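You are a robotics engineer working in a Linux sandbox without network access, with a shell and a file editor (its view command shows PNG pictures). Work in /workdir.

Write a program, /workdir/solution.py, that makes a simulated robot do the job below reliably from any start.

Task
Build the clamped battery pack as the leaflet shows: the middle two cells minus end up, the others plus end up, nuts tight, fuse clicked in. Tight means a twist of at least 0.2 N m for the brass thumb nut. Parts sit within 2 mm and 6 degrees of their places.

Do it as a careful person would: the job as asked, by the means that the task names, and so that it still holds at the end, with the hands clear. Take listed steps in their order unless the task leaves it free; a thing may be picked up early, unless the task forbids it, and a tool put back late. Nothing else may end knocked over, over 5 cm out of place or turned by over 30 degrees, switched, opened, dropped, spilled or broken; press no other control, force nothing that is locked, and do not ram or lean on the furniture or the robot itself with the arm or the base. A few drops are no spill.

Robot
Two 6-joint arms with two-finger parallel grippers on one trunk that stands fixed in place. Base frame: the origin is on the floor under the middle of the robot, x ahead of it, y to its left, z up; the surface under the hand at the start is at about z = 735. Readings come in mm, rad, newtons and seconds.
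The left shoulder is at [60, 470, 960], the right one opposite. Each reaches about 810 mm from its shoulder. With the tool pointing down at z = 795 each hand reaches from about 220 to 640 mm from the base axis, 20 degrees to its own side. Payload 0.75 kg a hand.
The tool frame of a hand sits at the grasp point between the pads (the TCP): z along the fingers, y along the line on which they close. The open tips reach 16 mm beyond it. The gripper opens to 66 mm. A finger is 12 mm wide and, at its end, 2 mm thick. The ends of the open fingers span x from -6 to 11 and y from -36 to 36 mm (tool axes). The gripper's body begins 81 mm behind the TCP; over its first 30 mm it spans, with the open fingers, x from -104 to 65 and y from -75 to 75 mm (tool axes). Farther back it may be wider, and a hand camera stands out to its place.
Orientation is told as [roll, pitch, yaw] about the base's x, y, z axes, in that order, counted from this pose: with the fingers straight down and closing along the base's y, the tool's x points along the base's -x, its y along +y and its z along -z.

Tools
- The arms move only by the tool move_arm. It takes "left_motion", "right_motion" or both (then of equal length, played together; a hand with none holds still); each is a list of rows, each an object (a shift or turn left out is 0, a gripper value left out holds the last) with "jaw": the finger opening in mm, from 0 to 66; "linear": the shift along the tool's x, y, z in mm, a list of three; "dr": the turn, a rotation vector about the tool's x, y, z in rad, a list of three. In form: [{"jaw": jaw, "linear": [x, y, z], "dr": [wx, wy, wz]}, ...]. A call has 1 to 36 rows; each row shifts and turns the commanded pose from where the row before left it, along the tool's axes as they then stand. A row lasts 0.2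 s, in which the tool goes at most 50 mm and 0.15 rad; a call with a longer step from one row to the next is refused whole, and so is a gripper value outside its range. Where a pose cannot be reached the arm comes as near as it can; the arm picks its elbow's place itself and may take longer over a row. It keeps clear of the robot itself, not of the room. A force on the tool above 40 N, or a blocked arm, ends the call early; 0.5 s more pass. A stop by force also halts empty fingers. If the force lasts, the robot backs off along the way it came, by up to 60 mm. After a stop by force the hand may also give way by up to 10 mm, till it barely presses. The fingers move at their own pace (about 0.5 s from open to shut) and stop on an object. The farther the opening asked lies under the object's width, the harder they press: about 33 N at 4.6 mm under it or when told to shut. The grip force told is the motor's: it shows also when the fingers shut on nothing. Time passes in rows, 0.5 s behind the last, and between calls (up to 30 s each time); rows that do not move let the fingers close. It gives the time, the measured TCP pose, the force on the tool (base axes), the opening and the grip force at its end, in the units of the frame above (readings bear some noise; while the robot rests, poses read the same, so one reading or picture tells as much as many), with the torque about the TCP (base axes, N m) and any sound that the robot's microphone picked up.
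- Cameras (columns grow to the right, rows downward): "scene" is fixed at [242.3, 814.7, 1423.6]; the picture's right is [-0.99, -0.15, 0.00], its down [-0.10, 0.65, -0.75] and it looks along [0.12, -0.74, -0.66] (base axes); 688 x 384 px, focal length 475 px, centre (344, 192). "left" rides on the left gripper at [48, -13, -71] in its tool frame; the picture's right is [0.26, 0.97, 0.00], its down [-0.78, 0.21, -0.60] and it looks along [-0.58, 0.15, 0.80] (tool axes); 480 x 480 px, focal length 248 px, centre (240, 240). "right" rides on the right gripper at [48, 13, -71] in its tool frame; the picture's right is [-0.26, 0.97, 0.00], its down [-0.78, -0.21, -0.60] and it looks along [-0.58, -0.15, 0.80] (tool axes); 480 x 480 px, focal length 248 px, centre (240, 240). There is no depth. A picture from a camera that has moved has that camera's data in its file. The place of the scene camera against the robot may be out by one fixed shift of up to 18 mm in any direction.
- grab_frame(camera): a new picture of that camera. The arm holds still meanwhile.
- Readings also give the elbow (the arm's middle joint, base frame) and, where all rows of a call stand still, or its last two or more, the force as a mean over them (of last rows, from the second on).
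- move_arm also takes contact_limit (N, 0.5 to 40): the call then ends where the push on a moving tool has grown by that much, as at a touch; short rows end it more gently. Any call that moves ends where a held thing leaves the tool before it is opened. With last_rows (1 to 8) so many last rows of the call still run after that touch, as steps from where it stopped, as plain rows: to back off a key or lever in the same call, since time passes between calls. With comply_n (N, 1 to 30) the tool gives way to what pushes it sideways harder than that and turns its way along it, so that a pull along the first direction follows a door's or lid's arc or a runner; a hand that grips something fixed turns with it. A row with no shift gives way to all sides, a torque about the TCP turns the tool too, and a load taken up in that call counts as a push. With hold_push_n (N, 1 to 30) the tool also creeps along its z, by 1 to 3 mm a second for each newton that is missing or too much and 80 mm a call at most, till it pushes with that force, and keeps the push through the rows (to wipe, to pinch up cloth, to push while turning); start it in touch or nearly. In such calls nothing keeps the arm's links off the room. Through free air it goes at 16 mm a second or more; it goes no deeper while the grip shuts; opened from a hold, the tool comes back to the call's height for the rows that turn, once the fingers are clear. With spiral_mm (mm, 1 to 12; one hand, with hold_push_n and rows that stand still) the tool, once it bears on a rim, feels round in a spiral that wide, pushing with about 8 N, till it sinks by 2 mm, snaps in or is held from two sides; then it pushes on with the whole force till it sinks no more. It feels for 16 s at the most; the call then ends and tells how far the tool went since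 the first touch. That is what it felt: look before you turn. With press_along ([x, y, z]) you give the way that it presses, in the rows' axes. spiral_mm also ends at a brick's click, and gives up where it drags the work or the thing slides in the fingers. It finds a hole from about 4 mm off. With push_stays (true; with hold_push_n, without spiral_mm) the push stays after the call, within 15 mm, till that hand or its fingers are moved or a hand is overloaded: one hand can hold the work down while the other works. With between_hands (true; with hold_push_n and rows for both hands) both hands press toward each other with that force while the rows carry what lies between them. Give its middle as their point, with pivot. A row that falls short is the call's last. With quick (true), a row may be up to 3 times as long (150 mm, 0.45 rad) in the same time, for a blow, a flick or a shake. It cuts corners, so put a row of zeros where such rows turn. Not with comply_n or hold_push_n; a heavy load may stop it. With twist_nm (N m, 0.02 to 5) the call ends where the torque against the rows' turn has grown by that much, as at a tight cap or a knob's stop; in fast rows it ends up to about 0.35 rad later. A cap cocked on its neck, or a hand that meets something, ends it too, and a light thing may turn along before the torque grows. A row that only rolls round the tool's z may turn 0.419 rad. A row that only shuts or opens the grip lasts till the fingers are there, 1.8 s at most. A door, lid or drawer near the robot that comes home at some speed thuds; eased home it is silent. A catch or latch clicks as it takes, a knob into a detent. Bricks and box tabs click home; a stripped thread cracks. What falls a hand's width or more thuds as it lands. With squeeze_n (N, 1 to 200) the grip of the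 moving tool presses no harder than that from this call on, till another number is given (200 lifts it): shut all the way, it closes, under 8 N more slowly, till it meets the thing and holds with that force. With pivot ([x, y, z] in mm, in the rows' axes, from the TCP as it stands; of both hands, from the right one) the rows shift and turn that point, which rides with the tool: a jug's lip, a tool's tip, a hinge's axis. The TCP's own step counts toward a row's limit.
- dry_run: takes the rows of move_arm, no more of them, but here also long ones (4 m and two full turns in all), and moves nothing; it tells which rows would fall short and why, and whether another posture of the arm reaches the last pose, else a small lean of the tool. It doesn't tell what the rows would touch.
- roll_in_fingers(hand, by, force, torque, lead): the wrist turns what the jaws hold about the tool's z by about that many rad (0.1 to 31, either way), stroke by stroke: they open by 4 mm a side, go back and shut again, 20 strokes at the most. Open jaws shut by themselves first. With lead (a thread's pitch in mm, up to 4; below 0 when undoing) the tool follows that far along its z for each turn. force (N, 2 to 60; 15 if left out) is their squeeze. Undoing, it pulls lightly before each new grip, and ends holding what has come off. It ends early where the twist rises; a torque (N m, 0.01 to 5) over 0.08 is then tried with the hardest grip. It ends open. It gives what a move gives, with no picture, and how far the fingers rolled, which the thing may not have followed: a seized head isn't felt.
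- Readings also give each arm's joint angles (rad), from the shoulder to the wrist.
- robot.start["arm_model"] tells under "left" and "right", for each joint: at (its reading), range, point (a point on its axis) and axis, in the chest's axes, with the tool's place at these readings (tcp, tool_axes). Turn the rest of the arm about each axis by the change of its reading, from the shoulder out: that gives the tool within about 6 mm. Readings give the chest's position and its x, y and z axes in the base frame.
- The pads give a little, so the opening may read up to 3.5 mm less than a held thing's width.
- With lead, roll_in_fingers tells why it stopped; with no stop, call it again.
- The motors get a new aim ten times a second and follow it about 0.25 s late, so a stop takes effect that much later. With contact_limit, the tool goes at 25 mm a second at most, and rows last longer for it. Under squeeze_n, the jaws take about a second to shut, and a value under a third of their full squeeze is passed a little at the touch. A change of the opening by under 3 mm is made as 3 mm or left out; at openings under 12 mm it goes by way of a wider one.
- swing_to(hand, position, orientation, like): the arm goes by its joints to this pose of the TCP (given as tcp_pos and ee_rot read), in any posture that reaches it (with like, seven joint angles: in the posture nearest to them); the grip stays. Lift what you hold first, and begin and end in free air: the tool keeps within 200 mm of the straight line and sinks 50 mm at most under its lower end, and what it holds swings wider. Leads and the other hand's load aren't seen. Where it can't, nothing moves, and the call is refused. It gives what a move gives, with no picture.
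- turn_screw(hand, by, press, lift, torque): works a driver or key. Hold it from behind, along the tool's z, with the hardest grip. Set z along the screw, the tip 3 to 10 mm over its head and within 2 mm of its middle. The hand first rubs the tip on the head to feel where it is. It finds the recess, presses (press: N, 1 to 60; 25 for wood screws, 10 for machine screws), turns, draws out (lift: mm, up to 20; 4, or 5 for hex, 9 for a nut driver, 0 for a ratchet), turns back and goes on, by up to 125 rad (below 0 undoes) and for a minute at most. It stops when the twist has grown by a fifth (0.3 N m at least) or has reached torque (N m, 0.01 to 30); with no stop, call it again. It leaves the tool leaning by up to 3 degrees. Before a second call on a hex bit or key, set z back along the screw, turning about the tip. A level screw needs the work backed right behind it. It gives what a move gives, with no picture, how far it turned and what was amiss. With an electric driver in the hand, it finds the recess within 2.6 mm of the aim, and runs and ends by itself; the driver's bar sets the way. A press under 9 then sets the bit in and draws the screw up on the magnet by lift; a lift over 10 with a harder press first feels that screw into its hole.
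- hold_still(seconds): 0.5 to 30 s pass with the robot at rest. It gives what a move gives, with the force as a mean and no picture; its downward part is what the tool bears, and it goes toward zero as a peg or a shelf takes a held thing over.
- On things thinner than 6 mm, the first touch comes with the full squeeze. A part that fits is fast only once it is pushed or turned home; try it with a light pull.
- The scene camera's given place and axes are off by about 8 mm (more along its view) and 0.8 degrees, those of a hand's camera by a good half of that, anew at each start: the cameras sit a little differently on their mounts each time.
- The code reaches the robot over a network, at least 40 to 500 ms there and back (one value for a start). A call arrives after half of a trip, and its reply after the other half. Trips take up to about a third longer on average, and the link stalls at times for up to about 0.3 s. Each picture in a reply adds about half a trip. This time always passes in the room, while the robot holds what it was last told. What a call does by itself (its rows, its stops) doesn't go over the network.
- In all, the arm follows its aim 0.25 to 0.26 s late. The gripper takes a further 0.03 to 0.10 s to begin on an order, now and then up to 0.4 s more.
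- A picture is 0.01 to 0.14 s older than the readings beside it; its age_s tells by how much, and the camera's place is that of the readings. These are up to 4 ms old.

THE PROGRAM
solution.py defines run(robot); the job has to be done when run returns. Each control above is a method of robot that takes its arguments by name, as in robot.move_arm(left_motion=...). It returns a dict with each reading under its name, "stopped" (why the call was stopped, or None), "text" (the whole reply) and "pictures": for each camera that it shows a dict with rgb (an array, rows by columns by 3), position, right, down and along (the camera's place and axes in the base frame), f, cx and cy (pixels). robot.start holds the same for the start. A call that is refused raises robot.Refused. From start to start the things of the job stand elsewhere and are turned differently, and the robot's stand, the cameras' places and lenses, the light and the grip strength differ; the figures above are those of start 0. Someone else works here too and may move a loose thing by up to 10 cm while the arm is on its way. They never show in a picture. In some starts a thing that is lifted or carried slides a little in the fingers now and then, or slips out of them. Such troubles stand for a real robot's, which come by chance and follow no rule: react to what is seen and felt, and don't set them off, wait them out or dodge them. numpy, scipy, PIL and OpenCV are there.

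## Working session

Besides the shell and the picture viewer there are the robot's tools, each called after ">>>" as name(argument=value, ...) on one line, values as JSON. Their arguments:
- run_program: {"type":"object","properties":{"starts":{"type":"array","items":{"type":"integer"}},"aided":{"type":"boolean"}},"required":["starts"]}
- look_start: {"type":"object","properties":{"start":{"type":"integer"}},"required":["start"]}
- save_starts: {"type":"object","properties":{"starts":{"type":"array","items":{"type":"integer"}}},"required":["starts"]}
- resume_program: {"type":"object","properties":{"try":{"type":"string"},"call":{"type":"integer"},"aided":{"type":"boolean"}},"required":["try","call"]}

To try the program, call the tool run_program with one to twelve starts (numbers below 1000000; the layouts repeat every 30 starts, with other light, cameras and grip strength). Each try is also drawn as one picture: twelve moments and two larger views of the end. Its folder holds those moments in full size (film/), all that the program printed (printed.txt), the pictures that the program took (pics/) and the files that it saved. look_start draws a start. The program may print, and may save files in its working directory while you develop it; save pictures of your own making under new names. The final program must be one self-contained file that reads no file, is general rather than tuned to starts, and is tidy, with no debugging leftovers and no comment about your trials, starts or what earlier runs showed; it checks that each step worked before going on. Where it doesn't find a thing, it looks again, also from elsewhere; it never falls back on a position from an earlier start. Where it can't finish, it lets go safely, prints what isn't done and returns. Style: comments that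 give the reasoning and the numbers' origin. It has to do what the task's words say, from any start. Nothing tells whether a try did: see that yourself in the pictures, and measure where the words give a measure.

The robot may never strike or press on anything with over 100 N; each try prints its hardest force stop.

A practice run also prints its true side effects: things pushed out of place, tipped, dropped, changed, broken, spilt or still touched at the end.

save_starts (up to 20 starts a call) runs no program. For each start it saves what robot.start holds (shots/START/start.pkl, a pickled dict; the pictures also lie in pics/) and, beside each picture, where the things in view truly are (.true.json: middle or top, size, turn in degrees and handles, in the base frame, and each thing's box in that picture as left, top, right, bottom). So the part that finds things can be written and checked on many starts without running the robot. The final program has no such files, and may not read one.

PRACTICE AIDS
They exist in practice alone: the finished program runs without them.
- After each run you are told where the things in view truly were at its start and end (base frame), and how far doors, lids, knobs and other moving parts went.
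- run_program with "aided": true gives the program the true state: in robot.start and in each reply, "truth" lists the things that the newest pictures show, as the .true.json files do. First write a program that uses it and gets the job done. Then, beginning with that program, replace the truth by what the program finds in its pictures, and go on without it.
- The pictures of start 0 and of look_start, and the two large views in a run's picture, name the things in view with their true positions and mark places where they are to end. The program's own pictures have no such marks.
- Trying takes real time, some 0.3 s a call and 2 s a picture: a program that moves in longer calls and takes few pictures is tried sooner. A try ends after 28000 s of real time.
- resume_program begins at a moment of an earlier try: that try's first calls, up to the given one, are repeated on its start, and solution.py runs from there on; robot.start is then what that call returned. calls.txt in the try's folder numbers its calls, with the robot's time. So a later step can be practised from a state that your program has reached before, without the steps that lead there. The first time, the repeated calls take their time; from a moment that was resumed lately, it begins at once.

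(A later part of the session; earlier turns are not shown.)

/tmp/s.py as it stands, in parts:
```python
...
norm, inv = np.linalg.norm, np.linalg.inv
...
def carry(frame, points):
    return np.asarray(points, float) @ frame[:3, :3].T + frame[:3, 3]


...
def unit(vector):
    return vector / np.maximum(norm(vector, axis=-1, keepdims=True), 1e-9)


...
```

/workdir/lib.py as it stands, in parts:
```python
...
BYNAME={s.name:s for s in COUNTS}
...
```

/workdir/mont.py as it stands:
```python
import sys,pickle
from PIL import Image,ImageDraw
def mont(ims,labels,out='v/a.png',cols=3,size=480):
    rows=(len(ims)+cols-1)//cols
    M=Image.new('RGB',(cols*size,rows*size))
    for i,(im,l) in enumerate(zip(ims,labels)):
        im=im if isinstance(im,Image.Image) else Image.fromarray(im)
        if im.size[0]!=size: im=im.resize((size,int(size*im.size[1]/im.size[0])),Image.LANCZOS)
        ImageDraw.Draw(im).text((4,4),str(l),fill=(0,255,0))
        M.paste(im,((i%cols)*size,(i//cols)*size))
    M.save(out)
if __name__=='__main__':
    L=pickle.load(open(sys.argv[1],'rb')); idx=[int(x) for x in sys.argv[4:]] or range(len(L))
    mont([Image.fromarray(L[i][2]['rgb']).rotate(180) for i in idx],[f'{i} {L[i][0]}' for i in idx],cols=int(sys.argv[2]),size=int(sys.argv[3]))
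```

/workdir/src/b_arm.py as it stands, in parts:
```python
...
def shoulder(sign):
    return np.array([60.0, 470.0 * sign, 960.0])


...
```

```bash
cd /workdir && cat p_dev.py p_exp.py an.py lg.py ck.py; cat rp.py
```

```text
import pickle,copyreg,traceback,os,time,json,sys
_SH={s.name:s for s in list(COUNTS)+[RODS,WELL]}
class _P(pickle.Pickler):
    def persistent_id(s,o):
        if isinstance(o,Shape) and o.name in _SH: return o.name
        if isinstance(o,Rec): return 'robot'
def _load(f,robot):
    class U(pickle.Unpickler):
        def persistent_load(s,p): return robot if p=='robot' else _SH[p]
        def find_class(s,m,n): return globals()[n] if n in('Job','Arm','World','Thing','Fit','Move') else super().find_class(m,n)
    return U(f).load()
class _P2(_P):
    def reducer_override(s,o):
        if type(o).__name__ in('Job','Arm','World','Thing','Fit','Move'): return (copyreg._reconstructor,(dict,dict,{'__cls':type(o).__name__}),None,None,iter(o.__dict__.items()))
        return NotImplemented
def _thaw(o,seen):
    if id(o) in seen: return seen[id(o)]
    if isinstance(o,dict) and '__cls' in o:
        x=seen[id(o)]=object.__new__(globals()[o['__cls']]); x.__dict__.update({k:_thaw(v,seen) for k,v in o.items() if k!='__cls'}); return x
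    if isinstance(o,list):
        x=seen[id(o)]=[]; x+=[_thaw(v,seen) for v in o]; return x
    return o
def thaw(path,robot):
    k,n,j=_load(open(path,'rb'),robot); return k,n,_thaw(j,{})
class Rec:
    Refused=Exception
    def __init__(s,robot): s.r=robot; s.start=robot.start; s.n=0; s.f=open('rec.pkl','wb'); s.Refused=robot.Refused; s.dump('start',{},robot.start); s.t=0
    def dump(s,name,kw,rep):
        rep=dict(rep); rep['pictures']={c:{k:v for k,v in p.items() if k!='rgb'} for c,p in (rep.get('pictures') or {}).items()}; pickle.dump((s.n,name,kw,rep),s.f); s.f.flush()
    def __getattr__(s,name):
        def call(**kw):
            s.n+=1; rep=getattr(s.r,name)(**kw); s.dump(name,kw,rep); s.t=rep.get('t',s.t)
            if rep.get('stopped') or 'out of reach' in rep['text'] or 'would meet' in rep['text']: LOG('!!',name,rep.get('stopped'),rep['text'][:160])
            return rep
        return call
R=None; LOGF=None
def LOG(*a,loud=False):
    t=' '.join(np.array2string(np.asarray(x,float),precision=1,suppress_small=True,separator=',').replace(' ','') if isinstance(x,(np.ndarray,tuple)) else ('%.2f'%x if isinstance(x,float) else str(x)) for x in a)
    LOGF.write(f'{R.n:4d} {R.t:6.0f} {t}\n'); LOGF.flush()
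    if loud: print(R.n,t)
def six(T): v=unstep(T); return np.r_[v[:3],v[3:]/DEG]
def wrapm(cls,name,before=None,after=None):
    f=getattr(cls,name)
    def g(s,*a,**k):
        c=before(s,*a,**k) if before else None
        r=f(s,*a,**k)
        if after: after(s,c,r,*a,**k)
        return r
    setattr(cls,name,g)
FITS=[]
def _fit(v,c,r,shape,guess,prior,blockers=(),*a,**k): v.__dict__.setdefault('drawn',[]).append((shape,r,blockers)); FITS[:]=FITS[-3:]+[(shape.name,r)]
def fs(k=-1): n,f=FITS[k]; return f'{n[:4]}:'+('%.2f/%.2f'%(f.share,f.shown) if f else 'None')
def instrument():
    wrapm(View,'fit',after=_fit)
    wrapm(Arm,'land',lambda s,*a,**k:R.n,lambda s,c,r,hand,*a,**k:LOG('  land',r,R.n-c,(s.hand-hand)[:3,3],'F',s.force))
    wrapm(Arm,'line',None,lambda s,c,r,hand,pace=10,**k:pace<5 and LOG('  line z%.1f'%(hand[2,3]-TABLE),(s.hand-hand)[:3,3],'F',s.force))
    wrapm(Arm,'grip',None,lambda s,c,r,j,**k:LOG('  grip',float(j),s.jaw))
    wrapm(Job,'recover',lambda s,t,*a:LOG(' RECOVER',t.shape.name,str(sys.exc_info()[1])[:90],loud=True))
    wrapm(Job,'find_pack',lambda s:s.pack,lambda s,c,r:LOG(' FINDPACK',six(inv(c)@s.pack)))
    wrapm(World,'forget',lambda s,t:LOG(' FORGET',t.shape.name,t.middle))
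    wrapm(Job,'check_held',lambda s,v,*a:v.arm.held.grip,lambda s,c,r,v,*a:LOG('  held',r,fs(),six(v.arm.held.grip@inv(c))))
    wrapm(Job,'sight_pack',lambda s,*a,**k:s.pack,lambda s,c,r,*a,**k:LOG('  pack',r,fs(-2),fs(),six(inv(c)@s.pack)))
    wrapm(Job,'check_seated',lambda s,task,thing,fit,*a:LOG('  seated',fs(),fit and s.miss(thing,fit.pose),fit and six(inv(s.pack@thing.seat)@fit.pose)[3:]))
    wrapm(Job,'pick',lambda s,t,m:(LOG(' pick',t.shape.name,t.middle,m.arm.side,'cost',float(m.cost),'w',float(m.width),'lean %.0f'%(angle_between((t.pose@m.grip)[:3,2],-Z)/DEG),'to',m.end[:3,3]),t.pose)[1],lambda s,c,r,t,m:LOG('  picked',r,fs(),(t.pose-c)[:3,3]))
    wrapm(Job,'aim',None,lambda s,c,r,arm,*a:LOG('  miss',s.miss(arm.held)))
    wrapm(Job,'sink',None,lambda s,c,r,*a:LOG('  sink',r))
    wrapm(Job,'search',lambda s,sh,*a:LOG(' SEARCH',sh.name,loud=True))
    wrapm(Job,'set_down',lambda s,t,m:LOG(' set_down',m.end[:3,3],'%.0f'%(yaw_of(m.end)/DEG)))
    wrapm(Job,'vantage',None,lambda s,c,r,v,h:LOG('  vantage',rot(-Z*yaw_of(h))@(r-h)[:3,3]))
def save(job,k):
    with open(f'ck{k}.pkl','wb') as f: _P2(f).dump((k,R.n,job))
def dostep(job,k): job.survey() if k==-2 else job.place_base() if k==-1 else job.do(TASKS[k])
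def run(robot):
    global R,LOGF
    R=Rec(robot); LOGF=open('log.txt','w'); instrument(); cfg=json.load(open('/workdir/dev.json')); t0=time.process_time()
    try:
        k0=-2
        if robot.start['t']>1:
            k0,R.n,job=thaw(cfg['resume'],R)
            for a in job.arms: a.read(robot.start)
        else: job=Job(R)
        for k in range(k0,cfg.get('upto',len(TASKS))):
            if k>-2: save(job,k)
            LOG('STEP',k,TASKS[k].words if k>=0 else '')
            dostep(job,k)
        save(job,k+1)
    except Exception as e:
        LOG('FAIL',k,repr(e),loud=True); LOGF.write(traceback.format_exc()); LOGF.flush()
def _st(arm,tag):
    LOG(tag,'F',arm.force,'T',np.array(arm.torque)*100,'jaw',arm.jaw,'roll %.2f'%arm.joints[5],arm.heard,loud=True)
def tighten(self,nut,limits):
    arm=min(self.arms,key=lambda arm:norm(nut.middle-shoulder(arm.sign))); task=TASKS[15]
    def round_it(h,roll):
        at=pose(Z*h)@nut.pose; g=GRIPS[NUT].hands[0,0]
        return at@flat(0,0,0,-arm.sign*arm.joints_for(at@g)[5]-roll)@g
    def see():
        r=R.grab_frame(camera=arm.side); v=View(r['pictures'][arm.side],arm); self.sight_pack(v,task,6); f=v.sight(NUT,nut.pose,2,2,0.01); m=self.miss(nut,f.pose)
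        LOG('   nut',fs(),m+Z*(nut.seat[2,3]-91),'yaw %.1f'%(yaw_of(self.pack)/DEG),[(t['centre'][2],t['yaw'],t['tilt']) for t in r.get('truth',[]) if t['name'] in('brass thumb nut','terminal plate') and t['centre'][2]>800],loud=True)
    self.travel(arm,round_it(45,-2.2),34); see(); stops=0
    for k in range(14):
        arm.land(round_it(2,-2.2),0.7,1.2); arm.grip(0); q0=arm.joints[5]
        stopped=arm.press(20 if stops else 15,[{'dr':[0,0,0.04 if stops else 0.13]}]*34,twist_nm=limits[stops]); turned=abs(arm.joints[5]-q0); _st(arm,'turned %.2f'%turned)
        arm.grip(34); nut.seat[2,3]=max(91,nut.seat[2,3]-turned/2/math.pi); self.move_pack(self.pack); see()
        stops+=stopped or stops>0
        if stops==len(limits): break
        arm.line(pose(Z*4)@arm.hand,5); arm.follow(sweep([arm.joints,arm.joints_for(round_it(6,-2.2))]))
    arm.line(pose(Z*40)@arm.hand,6)
def dostep(job,k):
    job.do(TASKS[k])
    if k==16:
        tighten(job,job.built[-2],[.3,.3,.3]); tighten(job,job.built[-1],[.3,.3,.4,.5,.7]); 
_ins=Job.insert
def insert(self,arm,task,over):
    if task.shape is not FUSE: return _ins(self,arm,task,over)
    arm.land(over(task.gate+3),0.6,2,tries=6); self.aim(arm,task)
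    for h in (7,4,1,-2,-5,-8,-11):
        arm.line(over(h),3); _st(arm,f'fuse {h} {(arm.hand-over(0))[:3,3].round(1)}')
        if arm.heard: break
    self.aim(arm,task)
Job.insert=insert
"""anomalies in runs: an.py 018"""
import sys,re,glob,numpy as np
for d in sorted(glob.glob(f'/workdir/runs/{sys.argv[1]}_start'+(sys.argv[2] if len(sys.argv)>2 else '*'))):
    print('==',d[-11:]); k=-2; out=[]; sinks={}
    for l in open(d+'/log.txt'):
        m=re.match(r'\s*(\d+)\s+\d+ +(\S+)(.*)',l)
        if not m: continue
        n,w,r=m.groups(); v=re.search(r'\[([^\]]*)\]',r); v=np.array([float(x) for x in v.group(1).split(',')]) if v and re.fullmatch(r'[-\d.,e+]+',v.group(1)) else None
        r=re.sub(r'(?<=\d)\.(?=[,\]])','',r).replace('True','T').replace('False','NO')
        if w=='STEP': k=int(r.split()[0])
        elif w=='held' and ('NO' in r or abs(v[2])>1.5 or abs(v[0])>2.2 or abs(v[4])>3): out.append(f'{k}:{n} held{r}')
        elif w=='sink' and 'NO' in r: sinks[k]=sinks.get(k,0)+1
        elif w=='picked' and ('NO' in r or np.abs(v).max()>4.5): out.append(f'{k}:{n} picked{r}')
        elif w=='pack' and v is not None and (np.abs(v[:3]).max()>2.5 or abs(v[5])>1.5): out.append(f'{k}:{n} pack{r}')
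        elif w=='seated' and (v is None or np.abs(v).max()>2.2 or float(re.search(r':([\d.]+)/',r).group(1))<.7): out.append(f'{k}:{n} seated{r}')
        elif w=='set_down': out.append(f'{k}:{n} relay')
        elif w in('RECOVER','FAIL','FORGET','SEARCH','!!','NOTE'): out.append(f'{k}:{n} {w}{r[:70]}')
    print('; '.join(out)); print('  sinkNO',sinks)
import sys,re
run=sys.argv[1]; a,b=(int(x) for x in sys.argv[2:4]); k=-9; drop=sys.argv[4:] 
for l in open(f'/workdir/runs/{run}/log.txt'):
    m=re.match(r'\s*\d+\s+\d+ STEP (-?\d+)',l)
    if m: k=int(m.group(1))
    if a<=k<=b and re.match(r'\s*\d+\s+\d+ ',l) and not any(d in l for d in drop+['vantage']):
        p=l.split(None,2)+[""]; print(p[0],re.sub(r'(?<=\d)\.(?=[,\]])','',re.sub(r'-0\.(?=[,\]])','0',p[2].rstrip())).replace('True','T').replace('False','NO')[:150])
"""load a checkpoint into the CURRENT source"""
from lib import *
exec(open('/workdir/p_dev.py').read().split('class Rec:')[0]); 
class Rec: pass
def job_at(run,k): return thaw(f'/workdir/runs/{run}/ck{k}.pkl',None)[2]
"""replay(run,k0,k1): rerun the run's own solution.py on its recorded replies; gives namespace and views"""
import glob,pickle,os,cv2,numpy as np,io
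from rec import recs
from mont import mont
np.set_printoptions(suppress=True,linewidth=200,precision=2)
def replay(run,k0,k1=None,src=None):
    d=f'/workdir/runs/{run}'; G={}; exec(compile(open(src or d+'/solution.py').read(),'sol','exec'),G); RR=recs(run)
    pics=[p for p in sorted(glob.glob(d+'/pics/*.png'),key=lambda p:int(os.path.basename(p).split('_')[0])) if not os.path.basename(p).startswith('000')]
    grabs=[r for r in RR if r[1]=='grab_frame']; pics=pics[-len(grabs):]; files={r[0]:p for r,p in zip(grabs,pics)}; by={r[0]:r for r in RR}
    class F:
        Refused=Exception; n=0; t=0; start=RR[0][3]
        def __getattr__(s,name):
            def call(**kw):
                s.n+=1; n,nm,k,rep=by[s.n]; assert nm==name,(s.n,nm,name); s.t=rep.get('t',s.t)
                for c,p in rep['pictures'].items(): p['rgb']=cv2.imread(files[n])[...,::-1].copy()
                return rep
            return call
    R=G['R']=F(); G['LOGF']=io.StringIO(); G['instrument'](); V={}
    def keep(s,c,r,arm): V[R.n]=r; r.cam=r.camera; r.held=arm.held and (arm.held.shape,arm.held.grip); r.file=files[R.n]
    G['wrapm'](G['Job'],'look',after=keep)
    if k0==-2: job=G['Job'](R)
    else: k,R.n,job=G['thaw'](f'{d}/ck{k0}.pkl',R)
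    try:
        for k in range(k0,k1 if k1 is not None else k0+1): G['dostep'](job,k) if 'dostep' in G else job.survey() if k==-2 else job.place_base() if k==-1 else job.do(G['TASKS'][k])
    except Exception as e: print('ended',repr(e))
    return G,job,V
COL=[(0,255,0),(255,0,255),(0,200,255),(255,255,0),(255,0,0)]
def show(v,which=None,size=600,crop=None,dots=True):
    items=[x for x in getattr(v,'drawn',[]) if x[1] and (which is None or x[0].name in which)]
    UV=[v.outline(sh,f.place,bl)[1] for sh,f,bl in items]
    if crop is None and UV:
        uv=np.vstack(UV); lo,hi=uv.min(0)-10,uv.max(0)+10; side=(hi-lo).max(); lo=(lo+hi-side)/2
    elif crop in(None,0): lo,side=np.zeros(2),480
    else: lo,side=np.array(crop[:2]),crop[2]
    M=np.array([[-1,0,lo[0]+side],[0,-1,lo[1]+side]])*(size/side); im=cv2.warpAffine(v.rgb,M,(size,size),flags=cv2.INTER_CUBIC)
    for k,uv in enumerate(UV if dots else []):
        for p in uv@M[:,:2].T+M[:,2]: cv2.circle(im,tuple((p*16).astype(int)),14,COL[k%5],-1,cv2.LINE_AA,4)
    return im
def sheet(V,ns,cols=3,size=520,out='v/a.png',**k): mont([show(V[n],size=size,**k) for n in ns],ns,out,cols,size)
def keep(run,V): pickle.dump({n:dict(rgb=v.rgb,f=v.focal,c=v.centre,joints=v.joints,jaw=v.jaw,err=v.arm.errors,mount=v.arm.mount,wood=v.arm.wood,side=v.arm.side,held=v.held and (v.held[0].name,v.held[1]),drawn=[(s.name,f and f.place,[(o.name,p) for o,p in b]) for s,f,b in getattr(v,'drawn',[])]) for n,v in V.items()},open(f'/workdir/v/V_{run}.pkl','wb'))
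```

View /workdir/start0/pics/000_scene.png

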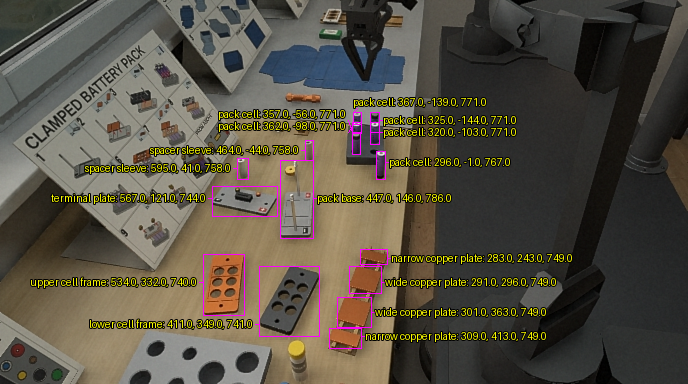

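```bash
cd /workdir && cat lib.py sh.py ed.py build.py m28.py rec.py; ls runs | tr '\n' ' '; python3 - <<'E'
import json
t=json.load(open('/workdir/shots/6/pics/000_scene.true.json'))
for x in (t if isinstance(t,list) else t['things']): print({k:v for k,v in x.items() if k!='box'})
E
```

```text
import glob,pickle,sys,time
exec(compile(''.join(open(p).read() for p in sorted(glob.glob('/workdir/src/[a-y]_*.py'))),'/workdir/solution.py','exec'))
from mont import mont
from scipy.spatial import cKDTree
np.set_printoptions(suppress=True,linewidth=200)
class Fake:
    start=None
def fake_arm(side):
    a=Arm.__new__(Arm); a.side=side; a.sign=1 if side=='left' else -1; a.errors=np.zeros(14); a.mount=None; a.held=None; return a
def mkview(a,d):
    a.joints=d['q']; a.jaw=d['jaw']; return View(d['pic'],a)
def draw(v,items,size=480,crop=True,col=(0,255,0)):
    uv=np.vstack([v.outline(sh,T)[1] for sh,T in items]+[np.zeros((0,2))])
    if crop and len(uv):
        lo,hi=uv.min(0)-10,uv.max(0)+10; side=(hi-lo).max(); lo=(lo+hi-side)/2
    else: lo,side=np.zeros(2),480
    M=np.array([[-1,0,lo[0]+side],[0,-1,lo[1]+side]])*(size/side); im=cv2.warpAffine(v.rgb,M,(size,size),flags=cv2.INTER_CUBIC)
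    for p in uv@M[:,:2].T+M[:,2]: cv2.circle(im,tuple((p*16).astype(int)),12 if crop else 6,col,-1,cv2.LINE_AA,4)
    return im
SHP={'pack base':BASE,'lower cell frame':LOWER,'upper cell frame':UPPER,'terminal plate':TERMINAL,'narrow copper plate':NARROW,'wide copper plate':WIDE,'pack cell':CELL,'spacer sleeve':SLEEVE,'brass thumb nut':NUT}
def truths(D):
    S={}
    for d in D:
        for t in d.get('truth') or []:
            if t['name'] in SHP: S[t['name'],tuple(t['centre'])]=(SHP[t['name']],flat(*t['centre'][:2],t['foot_top_z'][0],t['yaw']*DEG))
    return list(S.values())
class Stay:
    def __init__(s,sh,p): s.shape,s.pose,s.fits=sh,p,[]
def load010(st):
    D=pickle.load(open(f'/workdir/runs/010_start{st}/log.pkl','rb'))[:-1]; M=pickle.load(open('/workdir/mounts010.pkl','rb'))
    A=[fake_arm(s) for s in('left','right')]
    for a in A: a.mount=M[st,a.side]
    return A,[mkview(A[d['side']=='right'],d) for d in D if d['tag']=='view'],truths(D)
def setwood(A,V):
    for a in A:
        W=[]
        for v in V:
            if v.arm is a:
                c=carry(inv(v.camera),grid(np.arange(280,620,10),np.arange(0,350,10),[735])); uv=v.pixels(c); u=(uv[v.shows(uv)&(c[:,2]>10)]+.5).astype(int); W.append(v.smooth[u[:,1],u[:,0]])
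        a.wood=np.median(np.log(np.vstack(W)+4),0).astype('f4')
BYNAME={s.name:s for s in COUNTS}
def world010(st):
    A,V,T=load010(st); e,th=pickle.load(open(f'/workdir/v/w{st}.pkl','rb')); W=World(A); W.things=[Thing(BYNAME[n],p) for n,p in th]
    for a,x in zip(A,e): a.errors=x
    setwood(A,V); P=np.array([W.all(sh)[0].pose[:2,3] for sh in SLABS]); Q=np.array([[p[:2,3] for s,p in T if s is sh][0] for sh in SLABS])
    p,q=P-P.mean(0),Q-Q.mean(0); a=math.atan2((q[:,0]*p[:,1]-q[:,1]*p[:,0]).sum(),(p*q).sum()); M=flat(*P.mean(0),0,a)@flat(*-Q.mean(0))
    return A,V,[(s,M@p) for s,p in T],W
def measure(make,d,items,rounds=4,free=None,sink=.7,lean=.004):
    """items: [view, pose(base frame), blockers]"""
    free=free or list(d)
    for _ in range(rounds):
        Hs=np.eye(len(free))*.3; gs=np.zeros(len(free)); sh=make(d); alt=[make({**d,k:d[k]+1e-5}) for k in free]; Q=[]
        for v,at,bl in items:
            f=v.sight(sh,at,3,sink,lean,bl)
            if not good(f,.65,.4): continue
            T=f.place; eye=inv(T)[:3,3]; P,uv,n,W=v.outline(sh,T,[(o,inv(v.camera)@p) for o,p in bl]); allP=sh.samples(eye)[0]; idx=cKDTree(allP).query(P)[1]; off,c=v.seek_edges(uv,n,2)
            AP=[a.samples(eye)[0] for a in alt]
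            if any(len(a)!=len(allP) for a in AP): continue
            res=lambda P,T:(v.pixels(carry(T,P))*n).sum(1); r0=res(P,T)
            Jp=np.array([(res(a[idx],T)-r0)/1e-5 for a in AP]).T; Jt=np.array([(res(P,T@step(e*1e-5))-r0)/1e-5 for e in np.eye(6)]).T
            w=np.sqrt(W*c**2/(c**2+25)/(1+(off/.6)**2))[:,None]; ax=np.kron(np.eye(2),f.pose[:3,:3]); Pr=ax.T@spread((9,9,sink),(lean,lean,1))@ax
            Jp=Jp*w;Jt=Jt*w;r=off*w[:,0]; Htt=inv(Jt.T@Jt+Pr); gt=Jt.T@r-Pr@unstep(inv(at)@f.pose); B=Jp.T@Jt
            Hs+=Jp.T@Jp-B@Htt@B.T; gs+=Jp.T@r-B@Htt@gt; Q.append(f)
        for k,x in zip(free,np.linalg.solve(Hs,gs)): d[k]+=x
    print(len(Q),'share %.2f'%np.mean([f.share for f in Q]),{k:f'{d[k]:.2f}±{e:.2f}' for k,e in zip(free,np.sqrt(np.diag(inv(Hs))))}); return Q
BYNAME.update({'rods':RODS,'cell block':WELL})
def views(run):
    out={}
    for n,d in pickle.load(open(f'/workdir/v/V_{run}.pkl','rb')).items():
        a=fake_arm(d['side']); a.errors,a.mount,a.wood,a.joints,a.jaw=d['err'],d['mount'],d['wood'],d['joints'],d['jaw']
        v=out[n]=View(dict(rgb=d['rgb'],f=d['f'],cx=d['c'][0]+.5,cy=d['c'][1]+.5),a); v.held=d['held'] and (BYNAME[d['held'][0]],d['held'][1])
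        v.old=[(BYNAME[s],p,[(BYNAME[o],q) for o,q in b]) for s,p,b in d['drawn'] if p is not None]
    return out
def six(T): v=unstep(T); return np.r_[v[:3],v[3:]/DEG]
import sys,glob,os,cv2,numpy as np
from rec import recs
from mont import mont
def files(run):
    d=f'/workdir/runs/{run}'; g=[r for r in recs(run) if r[1]=='grab_frame']
    p=sorted(glob.glob(d+'/pics/*.png'),key=lambda p:int(os.path.basename(p).split('_')[0])); p=[x for x in p if not os.path.basename(x).startswith('000')][-len(g):]
    return {r[0]:x for r,x in zip(g,p)}
if __name__=='__main__':
    # sh.py run n,n,n [x y side] [cols] : upright raw pictures
    F=files(sys.argv[1]); ns=[int(x) for x in sys.argv[2].split(',')]; ns=[min(F,key=lambda k:abs(k-n)) for n in ns]
    x,y,s=(int(v) for v in sys.argv[3:6]) if len(sys.argv)>5 else (0,0,480)
    cols=int(sys.argv[6]) if len(sys.argv)>6 else min(len(ns),4 if len(ns)>6 else 3); size=min(520,1500//cols)
    mont([cv2.resize(cv2.imread(F[n])[::-1,::-1,::-1][y:y+s,x:x+s],(size,size),interpolation=cv2.INTER_CUBIC) for n in ns],ns,'v/a.png',cols,size)
def sub(f,a,b,n=1):
    f=f if '/' in f or f.startswith('p_') else __import__('glob').glob(f'/workdir/src/{f}_*.py')[0]
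    s=open(f).read(); assert s.count(a)==n,(f,a,s.count(a)); open(f,'w').write(s.replace(a,b))
def cut(f,a,b,new):
    f=f if '/' in f or f.startswith('p_') else __import__('glob').glob(f'/workdir/src/{f}_*.py')[0]
    s=open(f).read(); i=s.index(a); j=s.index(b,i) if b else len(s); open(f,'w').write(s[:i]+new+s[j:])
import sys,glob
parts=sorted(glob.glob('/workdir/src/[a-y]_*.py'))
s=''.join(open(p).read() for p in parts)
for extra in sys.argv[1:]: s+='\n\n'+open('/workdir/'+extra).read()
open('/workdir/solution.py','w').write(s)
from lib import *
for st in map(int,sys.argv[1:]):
    A,V,T,W=world010(st); W.bare,W.relief=pickle.load(open(f'v/r{st}.pkl','rb')); t0=time.time()
    if W.missing(): continue
    job=object.__new__(Job); job.world=W; job.arms=A; base=W.all(BASE)[0]; m=plan_site(W,base,TASKS)
    s=f'{st} base {base.pose[:2,3].round()} '
    if m: base.pose=m.end; s+=f'-> {m.end[:2,3].round()} {yaw_of(m.end)/DEG:.0f} {m.arm.side[0]}{m.cost:.1f} '
    s+='%.0fs\n  '%(time.time()-t0); base.seat=pose(); job.built=[base]; job.pack=base.pose
    for task in TASKS:
        for _ in range(3):
            try: th,m,fin=job.choose(task)
            except Trouble as e: s+=' !!'+str(e); break
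            s+=f" {task.shape.name[:3]}{'' if fin else '~'}:{m.arm.side[0]}{angle_between((th.pose@m.grip)[:3,2],-Z)/DEG:.0f}/{m.cost:.1f}"; th.pose=m.end
            if fin: th.seat=inv(job.pack)@m.end; break
    print(s,'%.0fs'%(time.time()-t0),flush=True)
import pickle
def recs(run):
    f=open(f'/workdir/runs/{run}/rec.pkl','rb'); out=[]
    while True:
        try: out.append(pickle.load(f))
        except EOFError: return out
003_start1 004_start0 005_start0 006_start0 007_start22 007_start27 007_start9 008_start20 009_start20 009_start50 010_start0 010_start1 010_start10 010_start11 010_start2 010_start3 010_start4 010_start5 010_start6 010_start7 010_start8 010_start9 011_start12 011_start13 012_start12 013_start12 013_start13 014_start11 014_start7 015_start11 015_start7 016_start11 017_start11 017_start7 018_start1 018_start2 018_start3 018_start4 018_start5 018_start6 019_start6 020_start6 021_start6 022_start6 023_start6 024_start6 025_start6 {'name': 'pack base', 'centre': [332.0, 85.0, 786.0], 'size': [124.0, 58.0, 102.0], 'yaw': 20.0, 'tilt': 0, 'foot_top_z': [735.0, 837.0]}
{'name': 'narrow copper plate', 'centre': [336.0, 442.0, 749.0], 'size': [21.0, 46.0, 4.0], 'yaw': -99.0, 'tilt': 0, 'foot_top_z': [747.0, 751.0]}
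{'name': 'wide copper plate', 'centre': [329.0, 392.0, 749.0], 'size': [45.0, 46.0, 4.0], 'yaw': -99.0, 'tilt': 0, 'foot_top_z': [747.0, 751.0]}
{'name': 'wide copper plate', 'centre': [318.0, 325.0, 749.0], 'size': [45.0, 46.0, 4.0], 'yaw': -99.0, 'tilt': 0, 'foot_top_z': [747.0, 751.0]}
{'name': 'narrow copper plate', 'centre': [310.0, 272.0, 749.0], 'size': [21.0, 46.0, 4.0], 'yaw': -99.0, 'tilt': 0, 'foot_top_z': [747.0, 751.0]}
{'name': 'lower cell frame', 'centre': [501.0, 167.0, 741.0], 'size': [124.0, 56.0, 12.0], 'yaw': 90.0, 'tilt': 0, 'foot_top_z': [735.0, 747.0]}
{'name': 'pack cell', 'centre': [328.0, -15.0, 771.0], 'size': [18.0, 18.0, 65.0], 'yaw': -95.0, 'tilt': 0, 'foot_top_z': [739.0, 804.0]}
{'name': 'pack cell', 'centre': [366.0, -61.0, 771.0], 'size': [18.0, 18.0, 65.0], 'yaw': -95.0, 'tilt': 0, 'foot_top_z': [739.0, 804.0]}
{'name': 'pack cell', 'centre': [320.0, -99.0, 771.0], 'size': [18.0, 18.0, 65.0], 'yaw': -95.0, 'tilt': 180, 'foot_top_z': [739.0, 804.0]}
{'name': 'pack cell', 'centre': [370.0, -19.0, 771.0], 'size': [18.0, 18.0, 65.0], 'yaw': -95.0, 'tilt': 180, 'foot_top_z': [739.0, 804.0]}
{'name': 'pack cell', 'centre': [324.0, -57.0, 771.0], 'size': [18.0, 18.0, 65.0], 'yaw': -95.0, 'tilt': 0, 'foot_top_z': [739.0, 804.0]}
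{'name': 'pack cell', 'centre': [362.0, -103.0, 771.0], 'size': [18.0, 18.0, 65.0], 'yaw': -95.0, 'tilt': 0, 'foot_top_z': [739.0, 804.0]}
{'name': 'spacer sleeve', 'centre': [450.0, 275.0, 758.0], 'size': [16.0, 16.0, 46.0], 'yaw': 145.0, 'tilt': 0, 'foot_top_z': [735.0, 781.0]}
{'name': 'spacer sleeve', 'centre': [619.0, 297.0, 758.0], 'size': [16.0, 16.0, 46.0], 'yaw': -125.0, 'tilt': 0, 'foot_top_z': [735.0, 781.0]}
{'name': 'upper cell frame', 'centre': [419.0, 374.0, 740.0], 'size': [124.0, 56.0, 9.0], 'yaw': -89.0, 'tilt': 0, 'foot_top_z': [735.0, 744.0]}
{'name': 'terminal plate', 'centre': [574.0, 195.0, 744.0], 'size': [124.0, 56.0, 19.0], 'yaw': -91.0, 'tilt': 0, 'foot_top_z': [735.0, 754.0]}
```

```bash
cd /workdir && python3 - <<'E'
import json,glob,pickle,numpy as np
for st in range(30):
    S={}
    for f in glob.glob(f'shots/{st}/pics/*.true.json'):
        t=json.load(open(f))
        for x in (t if isinstance(t,list) else t['things']):
            if 'fuse' in x['name'] or 'nut' in x['name']: S[tuple(x['centre'])]=x
    if st<12:
        for d in pickle.load(open(f'runs/010_start{st}/log.pkl','rb')):
            for x in (d.get('truth') if isinstance(d,dict) else None) or []:
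                if 'fuse' in x['name'] or 'nut' in x['name']: S[tuple(x['centre'])]=x
    print(st,[(x['name'][-6:],[int(v) for v in x['centre']],int(x['yaw']),x['tilt'],int(min(np.hypot(x['centre'][0]-60,x['centre'][1]-s*470) for s in(1,-1)))) for x in S.values()])
E
```

```text
0 []
1 []
2 []
3 [('mb nut', [488, -104, 742], -66, 0, 563)]
4 []
5 []
6 [('mb nut', [577, 7, 742], 95, 0, 694)]
7 []
8 []
9 []
10 [('mb nut', [567, 4, 742], -84, 0, 688), ('mb nut', [486, -170, 742], -76, 0, 521)]
11 []
12 []
13 []
14 []
15 []
16 []
17 []
18 []
19 []
20 []
21 []
22 []
23 []
24 []
25 []
26 []
27 []
28 []
29 []
```

```bash
cd /workdir && export OMP_NUM_THREADS=1 OPENBLAS_NUM_THREADS=1 && python3 - <<'E'
from lib import *
for st in range(12):
    e,th=pickle.load(open(f'v/w{st}.pkl','rb'))
    out=[]
    for n,p in th:
        if n in('fuse',):
            m=carry(p,BYNAME[n].middle); d=[norm(m[:2]-shoulder(s)[:2]) for s in(1,-1)]; s=1 if d[0]<d[1] else -1
            r=unit((m-shoulder(s))*(1,1,0))
            out.append((n,m.round(),'stand' if p[2,2]>.5 else 'lying',int(min(d)),'x·r %.2f z·r %.2f'%(p[:3,0]@r,p[:3,2]@r)))
    far=sorted([(int(min(norm(carry(p,BYNAME[n].middle)[:2]-shoulder(s)[:2]) for s in(1,-1))),n[:5]) for n,p in th])[::-1][:4]
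    print(st,out,far)
E
python3 sh.py 025_start6 9999 ; tail -30 runs/025_start6/log.txt | cut -c1-150
```

```text
0 [('fuse', array([ 560., -157.,  740.]), 'lying', 589, 'x·r 0.51 z·r -0.86')] [(688, 'sleev'), (661, 'nut'), (627, 'nut'), (618, 'termi')]
1 [('fuse', array([ 457., -298.,  740.]), 'lying', 432, 'x·r -0.05 z·r 1.00')] [(664, 'upper'), (655, 'nut'), (645, 'termi'), (552, 'sleev')]
2 [('fuse', array([ 448., -174.,  740.]), 'lying', 488, 'x·r -0.82 z·r 0.58')] [(706, 'nut'), (666, 'sleev'), (655, 'base'), (634, 'termi')]
3 [('fuse', array([ 492., -237.,  756.]), 'stand', 490, 'x·r 0.32 z·r 0.00')] [(695, 'termi'), (590, 'lower'), (565, 'nut'), (558, 'nut')]
4 [('fuse', array([ 604., -182.,  756.]), 'stand', 615, 'x·r 0.59 z·r 0.00')] [(673, 'termi'), (633, 'nut'), (615, 'fuse'), (574, 'base')]
5 [('fuse', array([ 465., -194.,  740.]), 'lying', 490, 'x·r 0.79 z·r 0.61')] [(678, 'termi'), (656, 'sleev'), (622, 'lower'), (574, 'nut')]
6 [('fuse', array([626., -80., 756.]), 'stand', 687, 'x·r 0.75 z·r 0.00')] [(693, 'nut'), (687, 'fuse'), (614, 'nut'), (585, 'sleev')]
7 [('fuse', array([443.,  -3., 756.]), 'stand', 603, 'x·r 0.95 z·r 0.00')] [(663, 'nut'), (618, 'nut'), (603, 'fuse'), (563, 'sleev')]
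8 [('fuse', array([ 557., -105.,  756.]), 'stand', 616, 'x·r 0.55 z·r 0.00')] [(628, 'sleev'), (616, 'fuse'), (612, 'termi'), (570, 'nut')]
9 [('fuse', array([ 610., -218.,  756.]), 'stand', 605, 'x·r 0.34 z·r 0.00')] [(669, 'nut'), (662, 'termi'), (605, 'fuse'), (599, 'base')]
10 [('fuse', array([ 585., -243.,  756.]), 'stand', 572, 'x·r 0.25 z·r 0.00')] [(685, 'nut'), (654, 'sleev'), (584, 'sleev'), (576, 'termi')]
11 [('fuse', array([492., -61., 756.]), 'stand', 595, 'x·r 0.77 z·r 0.00')] [(711, 'nut'), (615, 'termi'), (595, 'fuse'), (553, 'base')]
 752   1750  pick fuse [628.4,-80.5,756.] right cost 25.99 w 28.60 lean 47 to [555.1,58.1,739.5]
 758   1775   land True 2 [-0.6,1.3,-1.] F [-9.8,-8.1,4.6]
 759   1776   grip 0.00 29.00
 760   1776   held False fuse:0.18/0.68 [-0.,-0.,0.,0.,0.,0.]
 761   1779   picked True fuse:0.18/0.68 [0.2,1.2,-0.5]
 761   1779  set_down [555.1,58.1,739.5] -45
 762   1786 !! move_arm stopped in row 32 (right hand): the held thing left the tool; the commanded pose is now the measured one t: 1786.4
left_tcp_pos: [315.0, 467.1, 998.4]
left_ee_rot: [-0.021, 0.18, -0.044]
left_ft_force: [1.2, -0.2, -0.4]
left_wrist_torque: [-0.01, 0.02, 0.0]
left_gr
 762   1786  RECOVER fuse the right arm stopped in row 32 (right hand): the held thing left the tool; the commanded 
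 762   1786  FORGET fuse [555.9,26.2,826.8]
 769   1812  FINDPACK [-3.4,-16.4,-2.1,-0.8,3.,-13.]
 769   1812  SEARCH fuse
 773   1826 FAIL 17 Trouble('no hand can take the fuse')
Traceback (most recent call last):
  File "solution.py", line 1901, in run
    dostep(job,k)
    ~~~~~~^^^^^^^
  File "solution.py", line 1928, in dostep
    job.do(TASKS[k])
    ~~~~~~^^^^^^^^^^
  File "solution.py", line 1796, in do
    thing, move, final = self.choose(task)
                         ~~~~~~~~~~~^^^^^^
  File "solution.py", line 1762, in choose
    raise Trouble(f'no hand can take the {task.shape.name}')
<run_path>.Trouble: no hand can take the fuse
```

```bash
cd /workdir && python3 sh.py 025_start6 753,760,761 && ls runs/025_start6/ | head -30
```

```text
calls.txt
ck15.pkl
ck16.pkl
ck17.pkl
film
film.png
log.txt
pics
printed.txt
rec.pkl
solution.py
```

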